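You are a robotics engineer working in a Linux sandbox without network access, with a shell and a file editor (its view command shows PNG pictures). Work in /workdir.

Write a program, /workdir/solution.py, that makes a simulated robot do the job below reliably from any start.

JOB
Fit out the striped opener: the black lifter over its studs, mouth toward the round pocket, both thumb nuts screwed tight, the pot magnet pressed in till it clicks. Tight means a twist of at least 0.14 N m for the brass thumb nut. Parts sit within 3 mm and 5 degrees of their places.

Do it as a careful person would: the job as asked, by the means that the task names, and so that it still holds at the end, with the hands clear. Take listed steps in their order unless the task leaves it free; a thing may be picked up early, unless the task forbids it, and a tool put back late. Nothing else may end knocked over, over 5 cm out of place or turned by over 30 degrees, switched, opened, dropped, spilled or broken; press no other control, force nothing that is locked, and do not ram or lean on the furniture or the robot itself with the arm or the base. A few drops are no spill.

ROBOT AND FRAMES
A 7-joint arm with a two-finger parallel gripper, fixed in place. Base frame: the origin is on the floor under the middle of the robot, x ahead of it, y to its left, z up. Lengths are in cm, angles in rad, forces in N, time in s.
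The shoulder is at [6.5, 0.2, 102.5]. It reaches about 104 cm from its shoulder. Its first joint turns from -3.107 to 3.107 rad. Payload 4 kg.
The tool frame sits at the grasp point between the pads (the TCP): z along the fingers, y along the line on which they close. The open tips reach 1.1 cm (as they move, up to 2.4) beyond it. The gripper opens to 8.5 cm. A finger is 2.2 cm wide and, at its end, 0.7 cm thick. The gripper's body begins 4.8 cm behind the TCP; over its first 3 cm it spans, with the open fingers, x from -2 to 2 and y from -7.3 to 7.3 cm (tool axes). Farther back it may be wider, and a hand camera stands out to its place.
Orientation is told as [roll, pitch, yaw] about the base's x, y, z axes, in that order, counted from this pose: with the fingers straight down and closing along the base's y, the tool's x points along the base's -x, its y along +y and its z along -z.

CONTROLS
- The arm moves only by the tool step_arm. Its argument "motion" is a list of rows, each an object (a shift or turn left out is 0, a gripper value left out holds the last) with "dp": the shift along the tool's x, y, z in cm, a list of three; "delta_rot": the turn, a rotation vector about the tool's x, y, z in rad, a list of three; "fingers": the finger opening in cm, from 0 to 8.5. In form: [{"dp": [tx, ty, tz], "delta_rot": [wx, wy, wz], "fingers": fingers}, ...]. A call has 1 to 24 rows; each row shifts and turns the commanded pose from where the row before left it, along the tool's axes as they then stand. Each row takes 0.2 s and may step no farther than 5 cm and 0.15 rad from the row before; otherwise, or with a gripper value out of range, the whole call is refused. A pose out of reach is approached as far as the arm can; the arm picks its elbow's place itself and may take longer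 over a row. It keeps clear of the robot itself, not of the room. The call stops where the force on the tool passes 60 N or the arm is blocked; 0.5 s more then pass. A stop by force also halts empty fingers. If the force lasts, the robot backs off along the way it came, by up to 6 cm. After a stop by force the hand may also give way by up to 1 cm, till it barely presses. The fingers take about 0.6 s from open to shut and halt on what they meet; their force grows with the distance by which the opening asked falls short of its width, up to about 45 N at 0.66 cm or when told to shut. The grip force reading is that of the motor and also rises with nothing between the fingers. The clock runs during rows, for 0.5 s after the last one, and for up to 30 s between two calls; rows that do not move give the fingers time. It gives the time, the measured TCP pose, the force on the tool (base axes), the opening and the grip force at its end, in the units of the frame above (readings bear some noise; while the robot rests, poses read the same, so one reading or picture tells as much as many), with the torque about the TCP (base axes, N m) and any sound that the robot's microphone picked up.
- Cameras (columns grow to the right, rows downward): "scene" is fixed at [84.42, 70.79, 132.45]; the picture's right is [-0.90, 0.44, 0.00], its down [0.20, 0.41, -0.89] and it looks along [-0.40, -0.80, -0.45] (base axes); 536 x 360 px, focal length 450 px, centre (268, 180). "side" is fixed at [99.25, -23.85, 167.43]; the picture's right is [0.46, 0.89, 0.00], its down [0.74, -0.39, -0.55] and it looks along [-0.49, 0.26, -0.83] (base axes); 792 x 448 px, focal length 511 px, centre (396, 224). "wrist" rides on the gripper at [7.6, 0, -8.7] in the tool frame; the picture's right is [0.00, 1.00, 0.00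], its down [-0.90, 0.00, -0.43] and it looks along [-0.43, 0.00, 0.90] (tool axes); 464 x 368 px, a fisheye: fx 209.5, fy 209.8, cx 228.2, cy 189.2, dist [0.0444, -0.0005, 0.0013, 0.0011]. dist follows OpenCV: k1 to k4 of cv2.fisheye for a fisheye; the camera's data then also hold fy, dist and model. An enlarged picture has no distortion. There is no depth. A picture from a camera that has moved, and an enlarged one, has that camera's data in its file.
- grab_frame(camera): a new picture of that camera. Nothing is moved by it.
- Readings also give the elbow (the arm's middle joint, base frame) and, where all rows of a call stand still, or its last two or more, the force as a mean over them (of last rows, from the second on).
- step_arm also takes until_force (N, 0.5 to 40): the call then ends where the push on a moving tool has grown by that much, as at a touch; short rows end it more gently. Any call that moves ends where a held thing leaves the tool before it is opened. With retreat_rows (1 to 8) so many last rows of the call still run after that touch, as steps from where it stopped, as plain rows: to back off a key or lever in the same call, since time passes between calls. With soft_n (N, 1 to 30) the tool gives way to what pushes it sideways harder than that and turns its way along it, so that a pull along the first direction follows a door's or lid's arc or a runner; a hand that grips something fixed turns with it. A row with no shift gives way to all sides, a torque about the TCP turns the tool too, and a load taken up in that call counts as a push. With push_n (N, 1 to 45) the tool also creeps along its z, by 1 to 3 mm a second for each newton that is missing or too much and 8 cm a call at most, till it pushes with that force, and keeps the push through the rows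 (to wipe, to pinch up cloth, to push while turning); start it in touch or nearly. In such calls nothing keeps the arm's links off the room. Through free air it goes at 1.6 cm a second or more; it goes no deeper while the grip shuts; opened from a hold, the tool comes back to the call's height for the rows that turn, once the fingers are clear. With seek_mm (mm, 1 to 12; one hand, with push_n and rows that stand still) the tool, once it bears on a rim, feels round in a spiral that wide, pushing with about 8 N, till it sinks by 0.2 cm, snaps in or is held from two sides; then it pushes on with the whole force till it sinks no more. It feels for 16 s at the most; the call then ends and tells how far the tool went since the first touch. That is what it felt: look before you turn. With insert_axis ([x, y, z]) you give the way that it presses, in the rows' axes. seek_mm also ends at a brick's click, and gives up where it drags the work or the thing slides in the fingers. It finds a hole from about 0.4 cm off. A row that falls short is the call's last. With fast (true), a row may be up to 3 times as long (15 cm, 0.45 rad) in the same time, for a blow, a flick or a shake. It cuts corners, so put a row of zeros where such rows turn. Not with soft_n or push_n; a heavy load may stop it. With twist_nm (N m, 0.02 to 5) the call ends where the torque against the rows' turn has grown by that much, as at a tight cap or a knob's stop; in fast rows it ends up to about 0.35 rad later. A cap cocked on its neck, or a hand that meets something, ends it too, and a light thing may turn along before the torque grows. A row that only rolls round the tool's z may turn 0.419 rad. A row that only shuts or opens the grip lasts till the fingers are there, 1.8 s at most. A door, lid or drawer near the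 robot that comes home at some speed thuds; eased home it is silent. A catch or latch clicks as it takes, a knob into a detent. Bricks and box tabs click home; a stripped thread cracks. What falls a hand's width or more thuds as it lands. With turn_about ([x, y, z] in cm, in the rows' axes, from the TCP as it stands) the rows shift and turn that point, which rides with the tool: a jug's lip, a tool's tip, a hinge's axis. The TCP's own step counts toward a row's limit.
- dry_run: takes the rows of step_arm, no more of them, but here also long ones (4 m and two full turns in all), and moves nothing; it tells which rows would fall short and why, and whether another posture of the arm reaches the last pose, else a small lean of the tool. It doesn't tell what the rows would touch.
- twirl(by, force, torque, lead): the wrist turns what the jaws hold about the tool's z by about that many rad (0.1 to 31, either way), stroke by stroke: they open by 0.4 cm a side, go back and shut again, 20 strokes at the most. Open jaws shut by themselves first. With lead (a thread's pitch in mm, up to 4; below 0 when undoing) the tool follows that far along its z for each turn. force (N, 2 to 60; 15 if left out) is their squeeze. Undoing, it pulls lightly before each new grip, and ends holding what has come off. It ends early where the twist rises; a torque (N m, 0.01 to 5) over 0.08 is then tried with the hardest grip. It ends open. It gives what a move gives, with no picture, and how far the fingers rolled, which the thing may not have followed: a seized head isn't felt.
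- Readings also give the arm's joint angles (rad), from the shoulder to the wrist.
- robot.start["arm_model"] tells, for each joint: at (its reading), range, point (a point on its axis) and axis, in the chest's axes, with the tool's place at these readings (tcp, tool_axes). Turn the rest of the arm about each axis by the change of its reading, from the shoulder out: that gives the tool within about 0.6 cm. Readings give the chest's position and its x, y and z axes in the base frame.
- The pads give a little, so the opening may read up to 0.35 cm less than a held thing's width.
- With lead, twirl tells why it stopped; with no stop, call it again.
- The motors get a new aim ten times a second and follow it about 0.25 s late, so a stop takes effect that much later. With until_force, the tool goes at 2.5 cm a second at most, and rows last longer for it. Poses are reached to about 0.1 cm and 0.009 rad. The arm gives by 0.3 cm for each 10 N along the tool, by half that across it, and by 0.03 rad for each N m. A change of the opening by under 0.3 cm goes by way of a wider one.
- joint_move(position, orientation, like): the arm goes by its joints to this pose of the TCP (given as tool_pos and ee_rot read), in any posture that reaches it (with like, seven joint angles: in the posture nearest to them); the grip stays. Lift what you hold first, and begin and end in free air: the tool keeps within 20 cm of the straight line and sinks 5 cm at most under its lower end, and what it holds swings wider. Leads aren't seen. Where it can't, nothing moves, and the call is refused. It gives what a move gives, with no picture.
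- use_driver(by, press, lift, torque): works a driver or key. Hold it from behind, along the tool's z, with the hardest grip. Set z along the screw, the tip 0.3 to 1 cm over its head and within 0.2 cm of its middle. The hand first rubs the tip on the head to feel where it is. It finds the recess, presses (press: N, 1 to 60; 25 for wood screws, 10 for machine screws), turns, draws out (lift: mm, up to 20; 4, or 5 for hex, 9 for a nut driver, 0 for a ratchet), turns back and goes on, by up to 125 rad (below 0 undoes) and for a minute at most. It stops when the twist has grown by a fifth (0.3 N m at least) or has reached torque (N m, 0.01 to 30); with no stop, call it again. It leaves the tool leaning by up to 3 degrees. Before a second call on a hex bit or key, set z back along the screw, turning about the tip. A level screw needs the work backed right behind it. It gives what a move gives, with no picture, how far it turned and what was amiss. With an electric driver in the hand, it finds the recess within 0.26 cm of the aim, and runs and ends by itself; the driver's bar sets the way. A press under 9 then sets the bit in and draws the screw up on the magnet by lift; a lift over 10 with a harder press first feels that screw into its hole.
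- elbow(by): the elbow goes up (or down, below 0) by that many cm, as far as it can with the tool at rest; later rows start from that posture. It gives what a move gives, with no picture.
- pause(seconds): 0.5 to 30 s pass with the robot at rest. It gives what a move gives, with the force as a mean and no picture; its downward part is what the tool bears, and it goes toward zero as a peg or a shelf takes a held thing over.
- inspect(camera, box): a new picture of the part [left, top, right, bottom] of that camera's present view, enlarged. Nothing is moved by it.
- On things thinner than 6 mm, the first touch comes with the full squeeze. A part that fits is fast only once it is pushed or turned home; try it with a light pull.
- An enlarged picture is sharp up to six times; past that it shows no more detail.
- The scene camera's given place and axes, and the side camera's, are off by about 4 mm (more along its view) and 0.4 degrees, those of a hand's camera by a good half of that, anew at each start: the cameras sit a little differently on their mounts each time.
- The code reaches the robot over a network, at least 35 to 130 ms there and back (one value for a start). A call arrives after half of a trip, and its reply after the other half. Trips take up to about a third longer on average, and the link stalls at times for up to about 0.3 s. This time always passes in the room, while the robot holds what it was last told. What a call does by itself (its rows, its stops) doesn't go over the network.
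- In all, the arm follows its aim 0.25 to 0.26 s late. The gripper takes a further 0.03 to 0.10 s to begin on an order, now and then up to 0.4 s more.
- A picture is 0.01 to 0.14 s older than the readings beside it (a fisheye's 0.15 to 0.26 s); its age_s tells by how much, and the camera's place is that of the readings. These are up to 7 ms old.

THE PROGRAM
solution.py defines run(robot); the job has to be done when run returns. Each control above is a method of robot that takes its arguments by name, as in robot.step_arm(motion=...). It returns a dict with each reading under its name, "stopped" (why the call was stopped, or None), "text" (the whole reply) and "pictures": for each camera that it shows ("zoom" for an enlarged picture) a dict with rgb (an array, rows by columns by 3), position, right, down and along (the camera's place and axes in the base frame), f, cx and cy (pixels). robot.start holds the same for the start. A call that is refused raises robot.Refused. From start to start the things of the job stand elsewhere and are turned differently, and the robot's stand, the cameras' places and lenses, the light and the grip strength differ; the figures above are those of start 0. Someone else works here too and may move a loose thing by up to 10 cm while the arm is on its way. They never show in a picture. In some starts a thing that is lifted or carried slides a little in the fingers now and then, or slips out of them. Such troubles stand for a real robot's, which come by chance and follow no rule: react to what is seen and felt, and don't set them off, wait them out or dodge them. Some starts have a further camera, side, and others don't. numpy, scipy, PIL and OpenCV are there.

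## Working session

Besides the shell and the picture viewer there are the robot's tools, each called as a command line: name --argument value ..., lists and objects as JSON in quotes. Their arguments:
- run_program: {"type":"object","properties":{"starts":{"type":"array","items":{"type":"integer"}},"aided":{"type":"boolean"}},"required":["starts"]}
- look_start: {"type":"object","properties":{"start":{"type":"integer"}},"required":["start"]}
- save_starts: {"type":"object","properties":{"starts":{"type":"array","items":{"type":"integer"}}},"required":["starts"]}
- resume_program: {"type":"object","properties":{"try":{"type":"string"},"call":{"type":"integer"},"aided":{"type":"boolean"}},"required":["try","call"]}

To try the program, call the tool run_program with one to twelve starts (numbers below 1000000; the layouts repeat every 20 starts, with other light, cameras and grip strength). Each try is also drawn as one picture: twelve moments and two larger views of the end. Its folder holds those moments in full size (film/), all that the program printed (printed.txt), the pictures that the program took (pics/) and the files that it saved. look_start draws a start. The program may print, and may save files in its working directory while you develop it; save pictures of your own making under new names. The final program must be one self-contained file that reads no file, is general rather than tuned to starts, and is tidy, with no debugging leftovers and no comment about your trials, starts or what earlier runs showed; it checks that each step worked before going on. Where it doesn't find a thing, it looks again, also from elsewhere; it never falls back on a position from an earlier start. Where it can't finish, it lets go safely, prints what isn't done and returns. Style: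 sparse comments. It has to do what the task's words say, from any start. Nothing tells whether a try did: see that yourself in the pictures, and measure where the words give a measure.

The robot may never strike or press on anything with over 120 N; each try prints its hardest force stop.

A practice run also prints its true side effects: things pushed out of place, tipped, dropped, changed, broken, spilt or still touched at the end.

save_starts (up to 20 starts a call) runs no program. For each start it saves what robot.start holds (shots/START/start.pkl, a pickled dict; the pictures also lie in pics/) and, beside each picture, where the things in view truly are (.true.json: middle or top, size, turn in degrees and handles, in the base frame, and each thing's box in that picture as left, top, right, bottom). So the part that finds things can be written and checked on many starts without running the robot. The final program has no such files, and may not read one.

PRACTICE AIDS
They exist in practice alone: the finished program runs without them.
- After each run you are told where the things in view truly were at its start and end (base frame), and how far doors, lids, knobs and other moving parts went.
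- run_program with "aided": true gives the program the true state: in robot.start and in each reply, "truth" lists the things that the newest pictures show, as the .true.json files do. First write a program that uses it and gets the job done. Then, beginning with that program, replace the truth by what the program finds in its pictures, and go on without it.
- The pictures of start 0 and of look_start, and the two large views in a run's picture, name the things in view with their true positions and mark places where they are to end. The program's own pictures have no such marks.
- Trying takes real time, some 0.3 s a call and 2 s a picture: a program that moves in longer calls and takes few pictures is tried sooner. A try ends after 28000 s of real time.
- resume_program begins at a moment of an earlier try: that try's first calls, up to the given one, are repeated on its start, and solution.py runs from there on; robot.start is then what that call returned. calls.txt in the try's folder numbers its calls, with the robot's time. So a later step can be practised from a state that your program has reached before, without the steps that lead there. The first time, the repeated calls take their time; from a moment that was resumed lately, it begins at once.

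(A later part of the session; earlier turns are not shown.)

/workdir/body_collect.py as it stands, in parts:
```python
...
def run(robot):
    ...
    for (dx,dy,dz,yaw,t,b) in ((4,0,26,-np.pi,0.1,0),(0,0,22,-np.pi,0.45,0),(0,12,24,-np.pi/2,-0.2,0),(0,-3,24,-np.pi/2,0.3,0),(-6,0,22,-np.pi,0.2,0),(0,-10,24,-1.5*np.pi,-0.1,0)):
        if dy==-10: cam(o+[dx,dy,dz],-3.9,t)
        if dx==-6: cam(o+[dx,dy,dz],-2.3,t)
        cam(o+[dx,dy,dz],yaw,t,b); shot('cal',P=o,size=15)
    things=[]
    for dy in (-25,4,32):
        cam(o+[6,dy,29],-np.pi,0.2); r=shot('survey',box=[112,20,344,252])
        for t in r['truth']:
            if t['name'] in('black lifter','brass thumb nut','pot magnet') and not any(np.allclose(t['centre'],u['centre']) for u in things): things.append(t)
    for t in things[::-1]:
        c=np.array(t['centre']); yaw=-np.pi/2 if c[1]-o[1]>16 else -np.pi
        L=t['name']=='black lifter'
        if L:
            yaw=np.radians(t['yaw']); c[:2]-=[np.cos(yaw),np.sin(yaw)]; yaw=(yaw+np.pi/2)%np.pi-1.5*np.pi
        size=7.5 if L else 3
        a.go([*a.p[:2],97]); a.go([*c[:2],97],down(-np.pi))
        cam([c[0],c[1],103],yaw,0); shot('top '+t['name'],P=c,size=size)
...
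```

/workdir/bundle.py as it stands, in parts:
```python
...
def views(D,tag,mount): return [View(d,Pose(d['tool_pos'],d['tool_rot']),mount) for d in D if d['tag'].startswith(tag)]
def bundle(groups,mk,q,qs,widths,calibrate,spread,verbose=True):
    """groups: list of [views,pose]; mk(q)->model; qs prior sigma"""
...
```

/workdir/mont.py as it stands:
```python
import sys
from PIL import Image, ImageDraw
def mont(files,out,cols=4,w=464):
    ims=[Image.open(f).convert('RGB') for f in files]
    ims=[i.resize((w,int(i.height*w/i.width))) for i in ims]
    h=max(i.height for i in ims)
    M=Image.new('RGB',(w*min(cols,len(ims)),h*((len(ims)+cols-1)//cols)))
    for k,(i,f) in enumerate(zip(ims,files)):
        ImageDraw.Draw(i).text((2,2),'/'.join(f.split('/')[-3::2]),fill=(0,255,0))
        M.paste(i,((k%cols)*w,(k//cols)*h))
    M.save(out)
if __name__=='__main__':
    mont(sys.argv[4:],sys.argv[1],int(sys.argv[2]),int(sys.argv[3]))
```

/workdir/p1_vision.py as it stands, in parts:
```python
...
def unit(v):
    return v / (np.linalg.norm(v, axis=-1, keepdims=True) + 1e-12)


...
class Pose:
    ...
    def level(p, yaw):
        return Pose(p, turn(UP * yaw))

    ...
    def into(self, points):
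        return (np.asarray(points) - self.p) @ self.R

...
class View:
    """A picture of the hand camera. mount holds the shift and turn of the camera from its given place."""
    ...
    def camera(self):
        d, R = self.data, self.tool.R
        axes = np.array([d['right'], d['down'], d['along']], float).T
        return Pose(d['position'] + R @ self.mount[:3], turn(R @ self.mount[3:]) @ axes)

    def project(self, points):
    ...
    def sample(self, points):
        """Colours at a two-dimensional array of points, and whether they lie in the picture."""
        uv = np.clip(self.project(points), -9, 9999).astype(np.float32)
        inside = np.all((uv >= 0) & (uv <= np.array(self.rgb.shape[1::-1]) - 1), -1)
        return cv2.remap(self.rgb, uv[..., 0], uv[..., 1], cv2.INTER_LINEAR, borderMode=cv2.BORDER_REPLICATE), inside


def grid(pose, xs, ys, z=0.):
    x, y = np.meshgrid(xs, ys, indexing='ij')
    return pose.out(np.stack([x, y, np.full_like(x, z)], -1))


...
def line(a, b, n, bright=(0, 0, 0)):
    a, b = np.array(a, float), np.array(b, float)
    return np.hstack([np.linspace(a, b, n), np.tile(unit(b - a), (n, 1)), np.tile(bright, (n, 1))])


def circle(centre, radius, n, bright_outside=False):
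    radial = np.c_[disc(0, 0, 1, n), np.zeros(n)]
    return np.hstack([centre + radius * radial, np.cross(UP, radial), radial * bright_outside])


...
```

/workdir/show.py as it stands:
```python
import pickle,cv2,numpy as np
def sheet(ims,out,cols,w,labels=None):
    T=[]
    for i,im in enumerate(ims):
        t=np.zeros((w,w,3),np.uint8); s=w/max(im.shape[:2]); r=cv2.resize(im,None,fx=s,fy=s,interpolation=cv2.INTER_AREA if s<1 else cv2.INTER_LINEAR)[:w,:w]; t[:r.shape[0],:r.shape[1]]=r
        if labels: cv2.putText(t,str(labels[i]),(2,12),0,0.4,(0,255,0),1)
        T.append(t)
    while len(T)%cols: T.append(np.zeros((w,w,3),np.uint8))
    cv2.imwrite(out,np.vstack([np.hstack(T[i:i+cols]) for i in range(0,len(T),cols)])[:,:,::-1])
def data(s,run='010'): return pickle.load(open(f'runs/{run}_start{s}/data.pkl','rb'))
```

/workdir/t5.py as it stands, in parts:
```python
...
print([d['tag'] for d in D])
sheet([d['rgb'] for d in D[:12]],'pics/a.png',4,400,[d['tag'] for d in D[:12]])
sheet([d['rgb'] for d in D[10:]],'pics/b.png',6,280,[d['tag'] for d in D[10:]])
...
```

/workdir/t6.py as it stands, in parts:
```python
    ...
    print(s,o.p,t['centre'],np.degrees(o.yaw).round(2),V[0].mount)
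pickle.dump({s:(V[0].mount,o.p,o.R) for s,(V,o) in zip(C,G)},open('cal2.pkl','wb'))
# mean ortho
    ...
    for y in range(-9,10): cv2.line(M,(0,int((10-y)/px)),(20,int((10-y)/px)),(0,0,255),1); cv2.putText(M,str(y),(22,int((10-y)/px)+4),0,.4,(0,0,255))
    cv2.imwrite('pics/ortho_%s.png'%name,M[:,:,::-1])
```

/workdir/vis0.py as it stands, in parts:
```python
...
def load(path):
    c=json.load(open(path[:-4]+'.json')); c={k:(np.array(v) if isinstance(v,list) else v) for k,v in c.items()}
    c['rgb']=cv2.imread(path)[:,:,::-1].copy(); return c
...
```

View /workdir/pics/ortho_top.png

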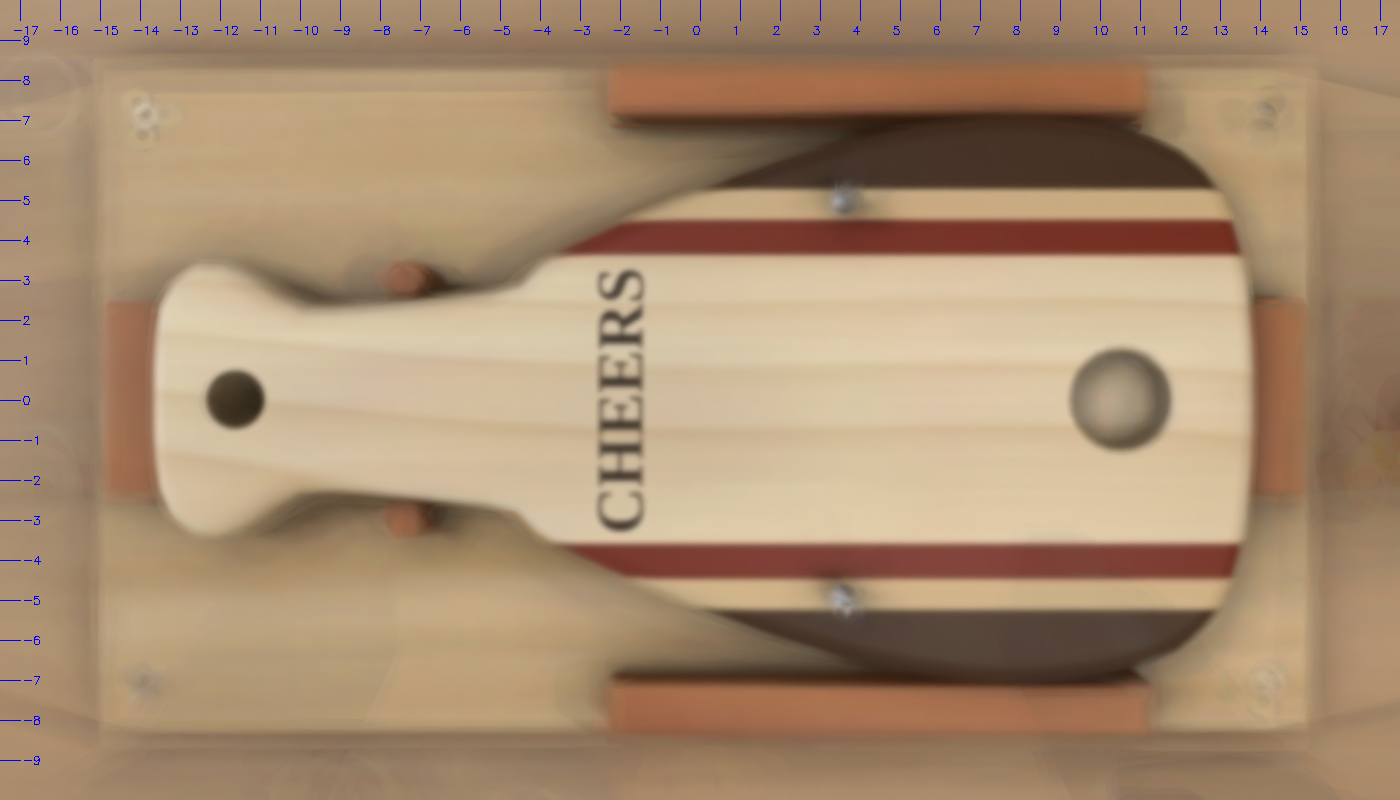

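```bash
cd /workdir && cat > t7.py <<'E'
from bundle import *
C=pickle.load(open('cal2.pkl','rb'))
G=[]
for s in C:
    D=data(s); m,p,R=C[s]; G.append([views(D,'cal',m.copy()),Pose(p,R)])
def flanks(eye,c,r,z0,z1,n):
    d=(eye-c)[:2]; a=np.arctan2(d[1],d[0]); b=np.arccos(min(r/np.hypot(*d),1))
    return np.vstack([line(c+[r*np.cos(t),r*np.sin(t),z0],c+[r*np.cos(t),r*np.sin(t),z1],n) for t in (a+b,a-b)])
def mk(q):
    def model(eye):
        return np.vstack([flanks(eye,np.array([q[0],s*q[1],0]),q[2],.2,1.2,8) for s in (1,-1)])
    return model
q=bundle(G,mk,[3.6,5,.3],[.3]*3,[.15,.1,.1,.08],False,[1e-4]*6)
px=.025
xs=np.arange(-18.5,18.5,px); ys=np.arange(-10,10,px)
for z,name in ((-1.9,'base'),(-.3,'fence')):
    acc=[]
    for V,o in G[:4]:
        for v in V:
            im,ins=v.sample(grid(o,xs,ys,z)); acc.append(im.astype(np.uint8))
    M=np.median(np.array(acc),0).astype(np.uint8).transpose(1,0,2)[::-1].copy()
    for x in range(-18,19): cv2.line(M,(int((x+18.5)/px),0),(int((x+18.5)/px),20),(0,0,255),1); cv2.putText(M,str(x),(int((x+18.5)/px)-8,34),0,.4,(0,0,255))
    for y in range(-9,10): cv2.line(M,(0,int((10-y)/px)),(20,int((10-y)/px)),(0,0,255),1); cv2.putText(M,str(y),(22,int((10-y)/px)+4),0,.4,(0,0,255))
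    cv2.imwrite('pics/ortho_%s.png'%name,M[:,:,::-1])
# stud tips
ims=[]
xs=np.arange(-1,1,.01)
for V,o in G[:2]:
  for v in V:
    im,_=v.sample(grid(o@Pose([q[0],5,0]),xs,xs,1.4)); im=im.astype(np.uint8).copy(); cv2.circle(im,(100,100),30,(0,255,0),1); ims.append(im)
sheet(ims,'pics/a.png',6,200)
E
python3 t7.py; python3 mont.py pics/b.png 1 1480 pics/ortho_base.png pics/ortho_fence.png
```

```text
0.15 [3.543 4.955 0.266] score 0.331 med 0.0572
0.1 [3.515 4.942 0.256] score 0.354 med 0.0508
0.1 [3.494 4.92  0.246] score 0.370 med 0.0454
0.08 [3.483 4.91  0.239] score 0.390 med 0.0440
```

View /workdir/pics/b.png

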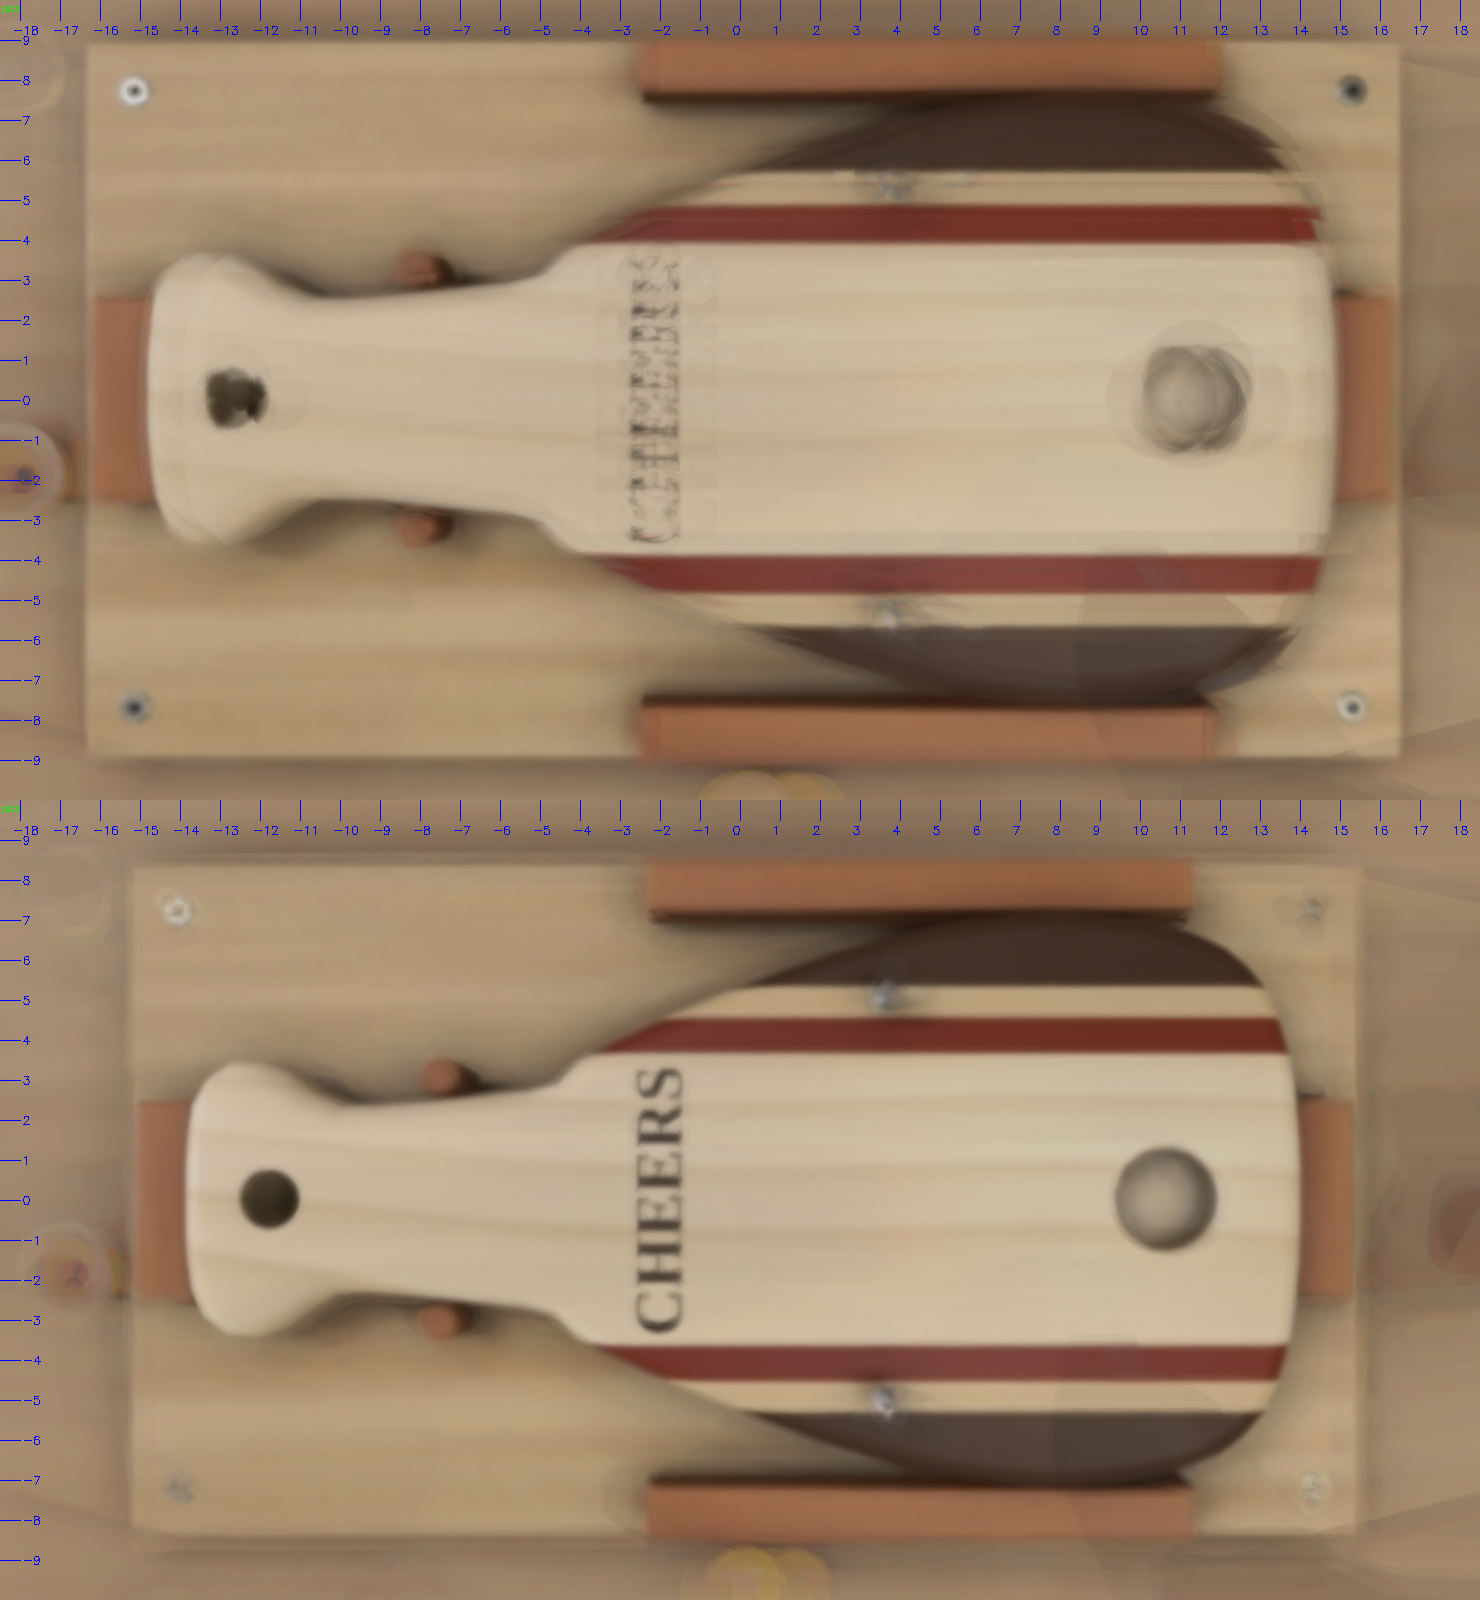

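View /workdir/pics/a.png

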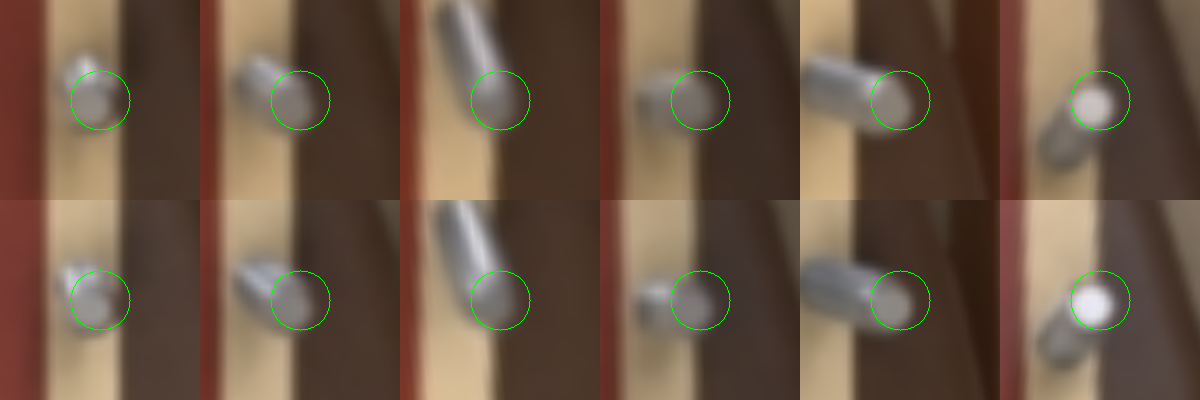

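```bash
cd /workdir && cat > t8.py <<'E'
from bundle import *
C=pickle.load(open('cal2.pkl','rb'))
xs=np.arange(-1,1,.01); ims=[]
for s in C:
    D=data(s); m,p,R=C[s]; o=Pose(p,R); V=views(D,'cal',m)
    for sy in (1,-1):
        acc=[v.sample(grid(o@Pose([3.55,4.92*sy,0]),xs,xs,1.4))[0] for v in V]
        im=np.median(acc,0).astype(np.uint8); cv2.circle(im,(100,100),30,(0,255,0),1); ims.append(im)
for s in C:
    D=data(s); m,p,R=C[s]; o=Pose(p,R)
    for v in views(D,'carried brass',m):
        im=v.sample(grid(o@Pose([3.55,-4.92,0]),xs,xs,1.4))[0].astype(np.uint8); cv2.circle(im,(100,100),30,(0,255,0),1); ims.append(im)
sheet(ims,'pics/a.png',6,200)
# lifter orthos
out=[]
for s in (0,3):
    D=data(s); m,p,R=C[s]
    for tag in ('top black','hover black'):
        v=views(D,tag,m)[0]; t=[t for t in v.data['truth'] if t['name']=='black lifter'][0]
        L=Pose.level([*t['centre'][:2],83.0],np.radians(t['yaw']))@Pose([-1,0,0])
        for z in (0.3,2.2):
            px=.02; im=v.sample(grid(L,np.arange(-2.5,4.5,px),np.arange(-7,7,px),z+p[2]-86.1))[0]
            im=(255*(im/255)**.55).astype(np.uint8)
            for x in range(-2,5): cv2.line(im,(0,int((x+2.5)/px)),(15,int((x+2.5)/px)),(0,0,255),1); cv2.putText(im,str(x),(17,int((x+2.5)/px)+4),0,.4,(0,0,255))
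            for y in range(-6,7): cv2.line(im,(int((y+7)/px),0),(int((y+7)/px),15),(0,0,255),1); cv2.putText(im,str(y),(int((y+7)/px)-6,28),0,.4,(0,0,255))
            out.append(im)
cv2.imwrite('pics/b.png',np.vstack([np.hstack(out[i:i+2]) for i in range(0,8,2)])[:,:,::-1])
E
python3 t8.py
```

```text
(no output)
```

View /workdir/pics/a.png

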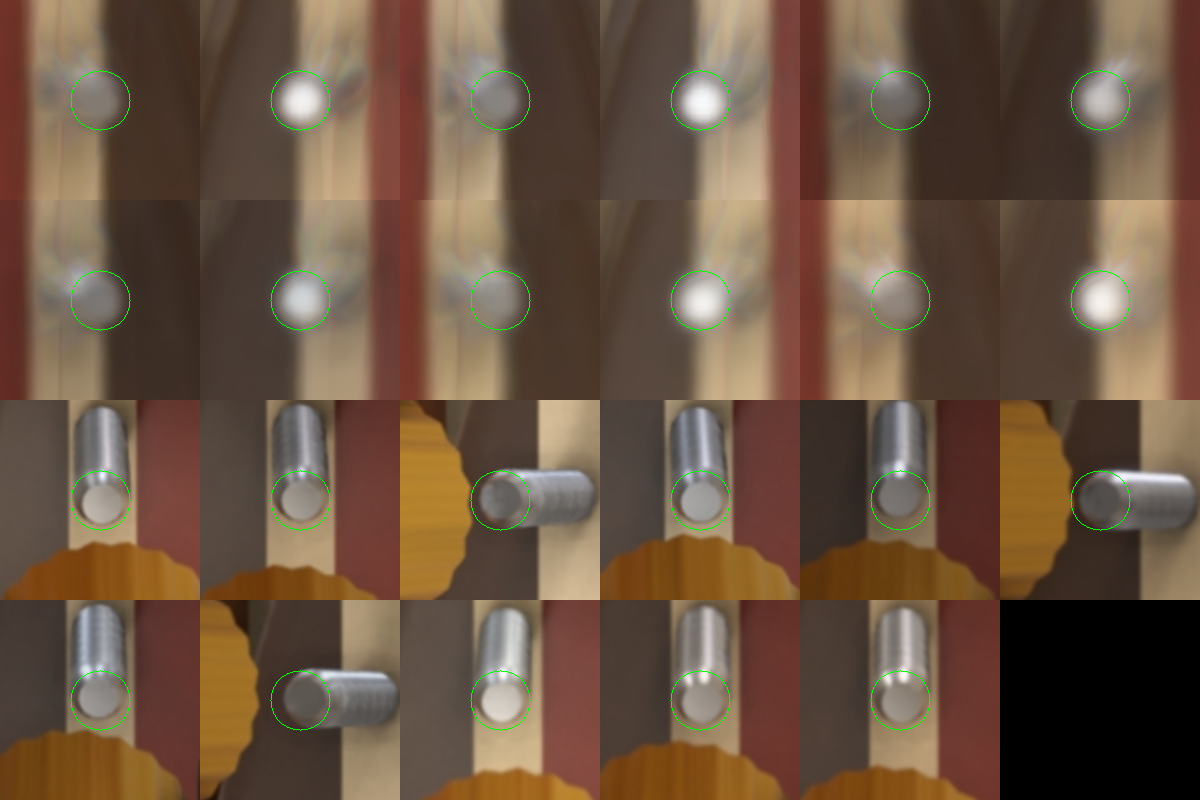

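View /workdir/pics/b.png

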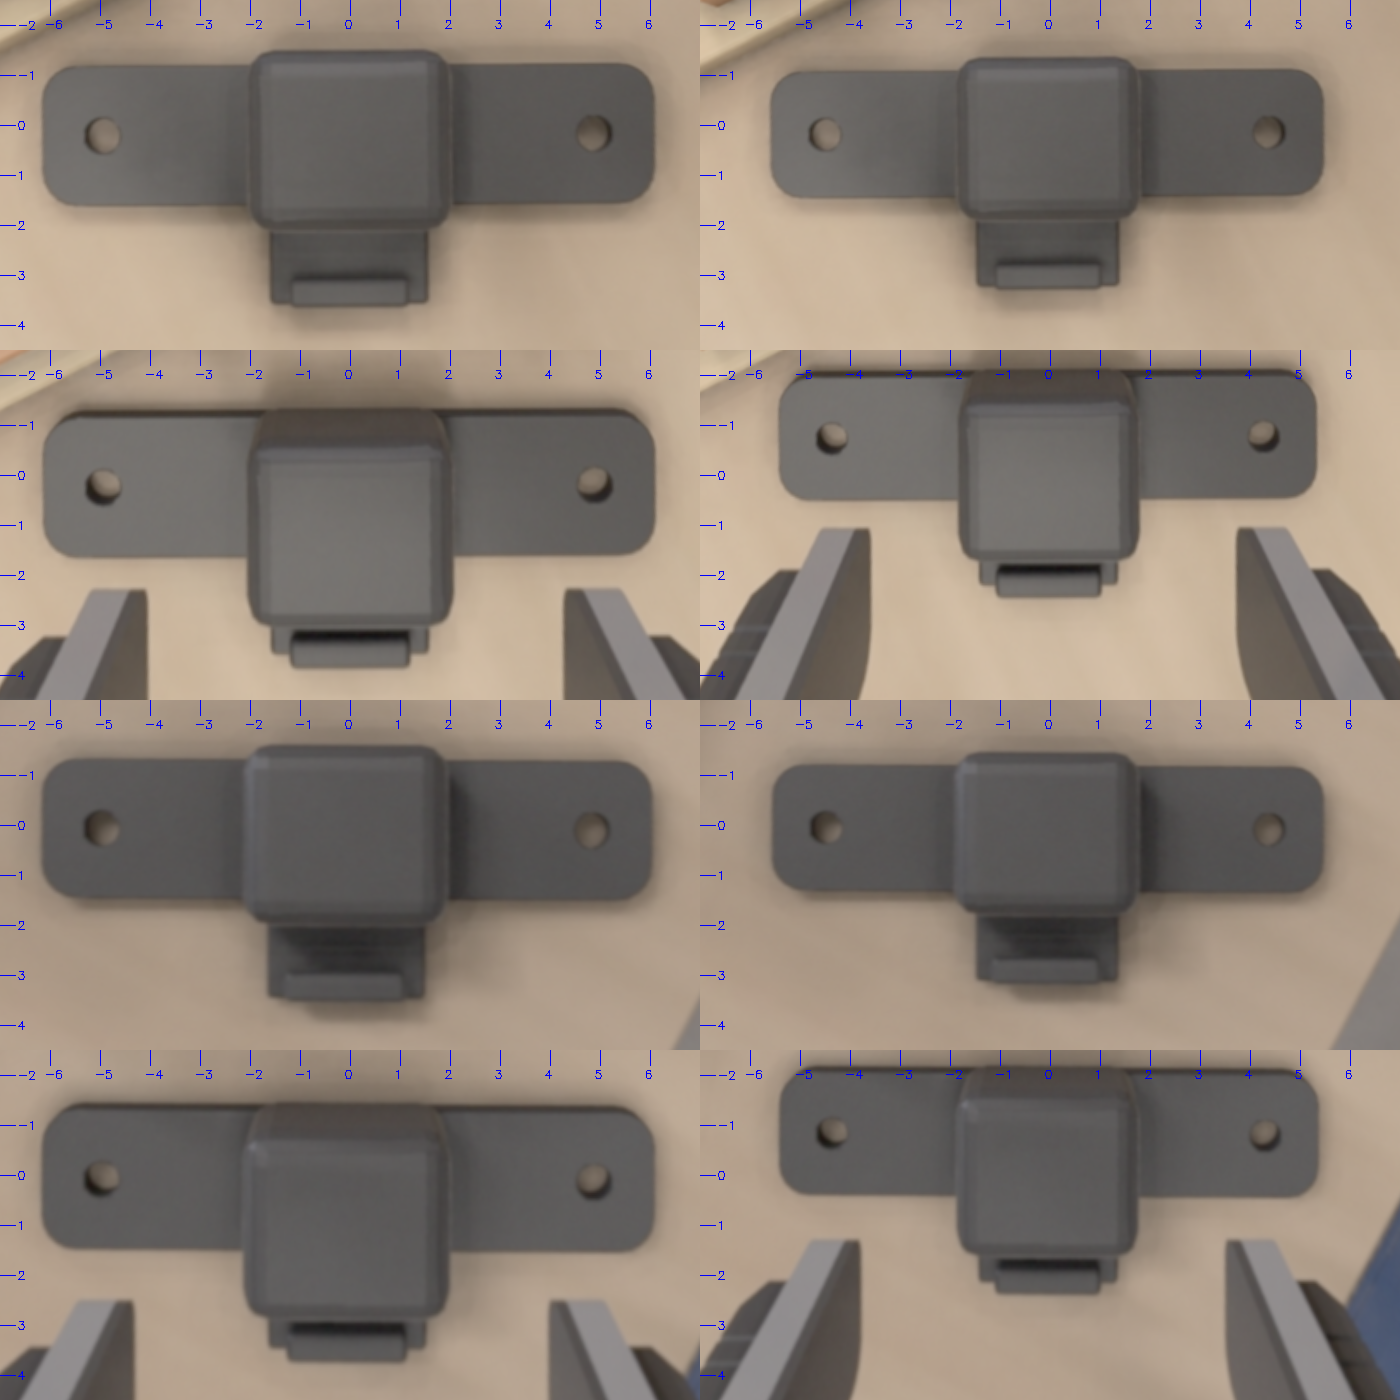

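```bash
cd /workdir
cat > t9.py <<'E'
from bundle import *
C=pickle.load(open('cal2.pkl','rb'))
def groups(name,dx=0):
    G=[]
    for s in C:
        D=data(s); m,p,R=C[s]
        for i,d in enumerate(D):
            if d['tag']=='top '+name and i+2<len(D) and D[i+2]['tag']=='open '+name:
                V=[View(e,Pose(e['tool_pos'],e['tool_rot']),m.copy()) for e in D[i:i+2]]
                t=min([t for t in D[i+1]['truth'] if t['name']==name],key=lambda t:np.hypot(*(np.array(t['centre'][:2])-D[i+1]['tool_pos'][:2])))
                G.append([V,Pose.level([*t['centre'][:2],p[2]-3.1],np.radians(t['yaw']))@Pose([dx,0,0])])
    return G
def drum(eye,r,z0,z1,n=36):
    a=np.arctan2(eye[1],eye[0]); b=np.arccos(min(r/np.hypot(*eye[:2]),1))
    E=[circle([0,0,z1],r,n)]
    if b>.6:
        c=circle([0,0,z0],r,n); E.append(c[c[:,:2]@unit(eye[:2])>.35*r])
        E+=[line([r*np.cos(t),r*np.sin(t),z0+.1],[r*np.cos(t),r*np.sin(t),z1-.1],4) for t in (a+b,a-b)]
    return np.vstack(E)
S=[.3,.3,1e-4,1e-4,1e-4,1e-4]
G=groups('brass thumb nut'); p0=[g[1].p for g in G]; print(len(G))
mk=lambda q:lambda eye:np.vstack([drum(eye,q[0],q[1],q[2]),circle([0,0,q[4]],q[3],24,True)])
bundle(G,mk,[1.08,.4,1.7,.3,1.7],[.2]*5,[.2,.15,.1,.08,.06],False,S); print(np.array([g[1].p for g in G])-p0)
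G=groups('pot magnet'); p0=[g[1].p for g in G]; print(len(G))
mk=lambda q:lambda eye:np.vstack([drum(eye,q[0],q[1],q[2]),circle([0,0,q[4]],q[3],36,True)])
bundle(G,mk,[1.25,0.05,1.15,1.05,1.2],[.2]*5,[.2,.15,.1,.08,.06],False,S); print(np.array([g[1].p for g in G])-p0)
ims=[]
for V,o in G[:6]:
    for v in V:
        im=v.data['rgb'].copy()
        for u in v.project(o.out(mk([1.25,0.05,1.15,1.05,1.2])(o.into(v.camera.p))[:,:3])): cv2.circle(im,tuple(np.int32(u.round())),1,(0,255,0),-1)
        ims.append(im[80:-80,80:-80])
sheet(ims,'pics/a.png',4,380)
G=groups('black lifter',-1); p0=[g[1].p for g in G]; print(len(G))
def mk(q):
    def model(eye):
        E=[]
        for s in (1,-1):
            c=circle([0,s*q[0],0],q[1],20,True); c[:,6:]*=-1; E.append(c)
            E.append(line([-.7,s*q[2],0],[.7,s*q[2],0],6,[0,s,0]))
            for k in (1,-1): E.append(line([k*q[3],s*3,0],[k*q[3],s*5.4,0],8,[k,0,0]))
        E=np.vstack(E); E[np.sum(E[:,6:]*(eye-E[:,:3]),1)<0,2]=q[4]
        return E
    return model
bundle(G,mk,[4.91,.35,6.1,1.4,.3],[.2]*5,[.3,.2,.15,.1,.08,.06],False,[.3,.3,1e-4,1e-4,1e-4,.05]); print(np.array([g[1].p for g in G])-p0)
E
python3 t9.py
```

```text
11
0.2 [1.068 0.42  1.654 0.299 1.695] score 0.853 med 0.0128
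0.15 [1.073 0.432 1.644 0.303 1.7  ] score 0.875 med 0.0119
0.1 [1.074 0.436 1.642 0.304 1.702] score 0.883 med 0.0112
0.08 [1.074 0.438 1.642 0.304 1.703] score 0.885 med 0.0107
0.06 [1.075 0.44  1.641 0.304 1.704] score 0.886 med 0.0104
[[-0.128 -0.07   0.   ]
 [-0.059 -0.009 -0.   ]
 [ 0.036 -0.019  0.   ]
 [ 0.021 -0.021  0.   ]
 [ 0.045  0.028 -0.   ]
 [ 0.051  0.062 -0.   ]
 [-0.068  0.057  0.   ]
 [ 0.01   0.006  0.   ]
 [-0.014  0.011  0.   ]
 [-0.099  0.049 -0.   ]
 [-0.102 -0.01  -0.   ]]
5
0.2 [1.215 0.147 1.196 1.016 1.226] score 0.765 med 0.0111
0.15 [1.22  0.164 1.197 1.015 1.24 ] score 0.838 med 0.0093
0.1 [1.221 0.166 1.195 1.015 1.24 ] score 0.852 med 0.0087
0.08 [1.222 0.168 1.193 1.015 1.24 ] score 0.860 med 0.0081
0.06 [1.223 0.169 1.193 1.015 1.24 ] score 0.861 med 0.0078
[[ 0.006 -0.    -0.   ]
 [-0.03   0.09   0.   ]
 [-0.021  0.021 -0.   ]
 [-0.046  0.116  0.   ]
 [ 0.     0.115  0.   ]]
5
0.3 [4.907 0.307 6.109 1.408 0.378] score 0.724 med 0.0128
0.2 [4.908 0.33  6.107 1.405 0.382] score 0.732 med 0.0097
0.15 [4.909 0.331 6.107 1.405 0.381] score 0.731 med 0.0093
0.1 [4.909 0.332 6.107 1.406 0.38 ] score 0.733 med 0.0090
0.08 [4.909 0.332 6.107 1.406 0.38 ] score 0.735 med 0.0090
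0.06 [4.909 0.332 6.107 1.406 0.38 ] score 0.740 med 0.0088
[[-0.115 -0.153  0.   ]
 [-0.118 -0.006  0.   ]
 [-0.097  0.003 -0.   ]
 [ 0.004 -0.034  0.   ]
 [ 0.089  0.043  0.   ]]
```

View /workdir/pics/a.png

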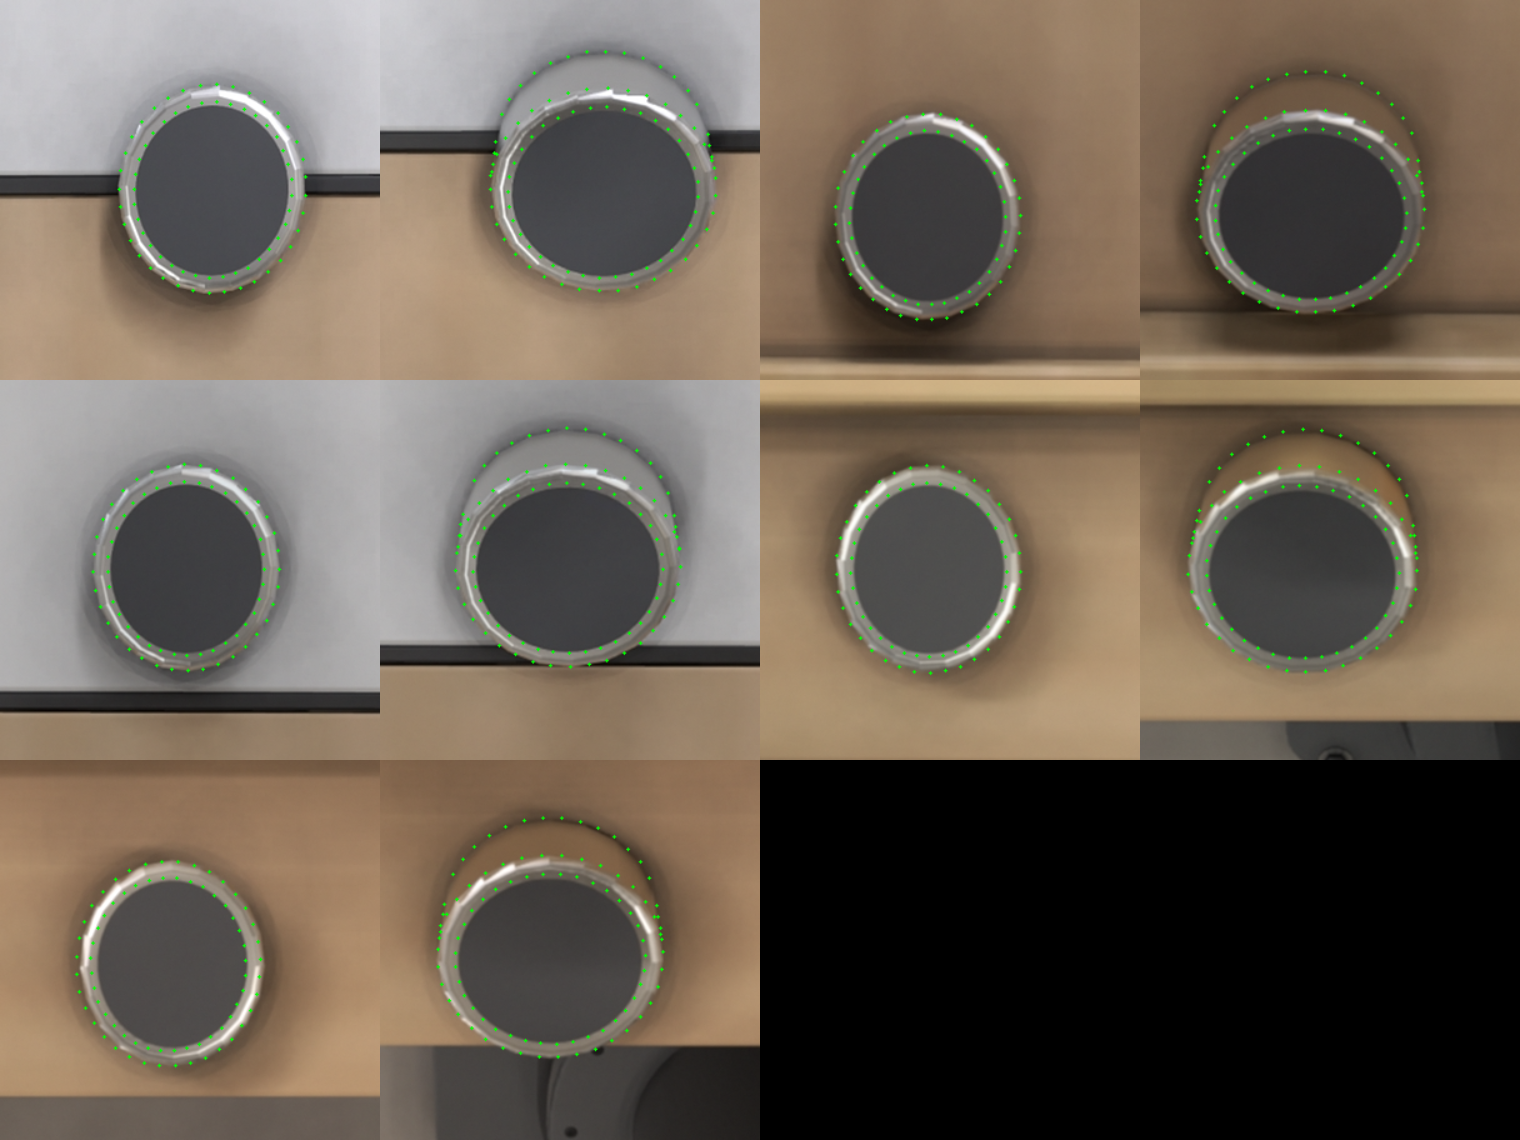

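```bash
cd /workdir
ls runs/010_start0 runs/010_start0/film | head -40; cat > t10.py <<'E'
from bundle import *
C=pickle.load(open('cal2.pkl','rb')); out=[]
for s in (1,7):
    D=data(s); m,p,R=C[s]; o=Pose(p,R)
    xs=np.arange(-62,42,.07); ys=np.arange(-16,36,.07); G=grid(o,xs,ys,-3.1)
    best=np.full(G.shape[:2],1e9); M=np.zeros(G.shape,np.float32)
    for v in views(D,'survey',m)+views(D,'first',m):
        im,ins=v.sample(G); d=np.linalg.norm(G-v.camera.p,axis=-1)+100*(v.data['tag']=='first'); k=ins&(d<best); M[k]=im[k]; best[k]=d[k]
    M=M.astype(np.uint8).transpose(1,0,2)[::-1].copy()
    for x in range(-60,42,5): cv2.line(M,(int((x+62)/.07),0),(int((x+62)/.07),12),(0,0,255),1); cv2.putText(M,str(x),(int((x+62)/.07)-8,26),0,.45,(0,0,255))
    for y in range(-15,36,5): cv2.line(M,(0,int((36-y)/.07)),(12,int((36-y)/.07)),(0,0,255),1); cv2.putText(M,str(y),(14,int((36-y)/.07)+4),0,.45,(0,0,255))
    out.append(M)
cv2.imwrite('pics/a.png',np.vstack(out)[:,:,::-1])
E
python3 t10.py; python3 mont.py pics/b.png 2 760 $(ls runs/010_start0/film/* | sed -n '6p;8p;10p;11p')
```

```text
runs/010_start0:
calls.txt
data.pkl
film
film.png
pics
printed.txt
solution.py

runs/010_start0/film:
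00_0s.png
01_17s.png
02_24s.png
03_37s.png
04_50s.png
05_61s.png
06_67s.png
07_80s.png
08_92s.png
09_104s.png
10_110s.png
11_122s.png
```

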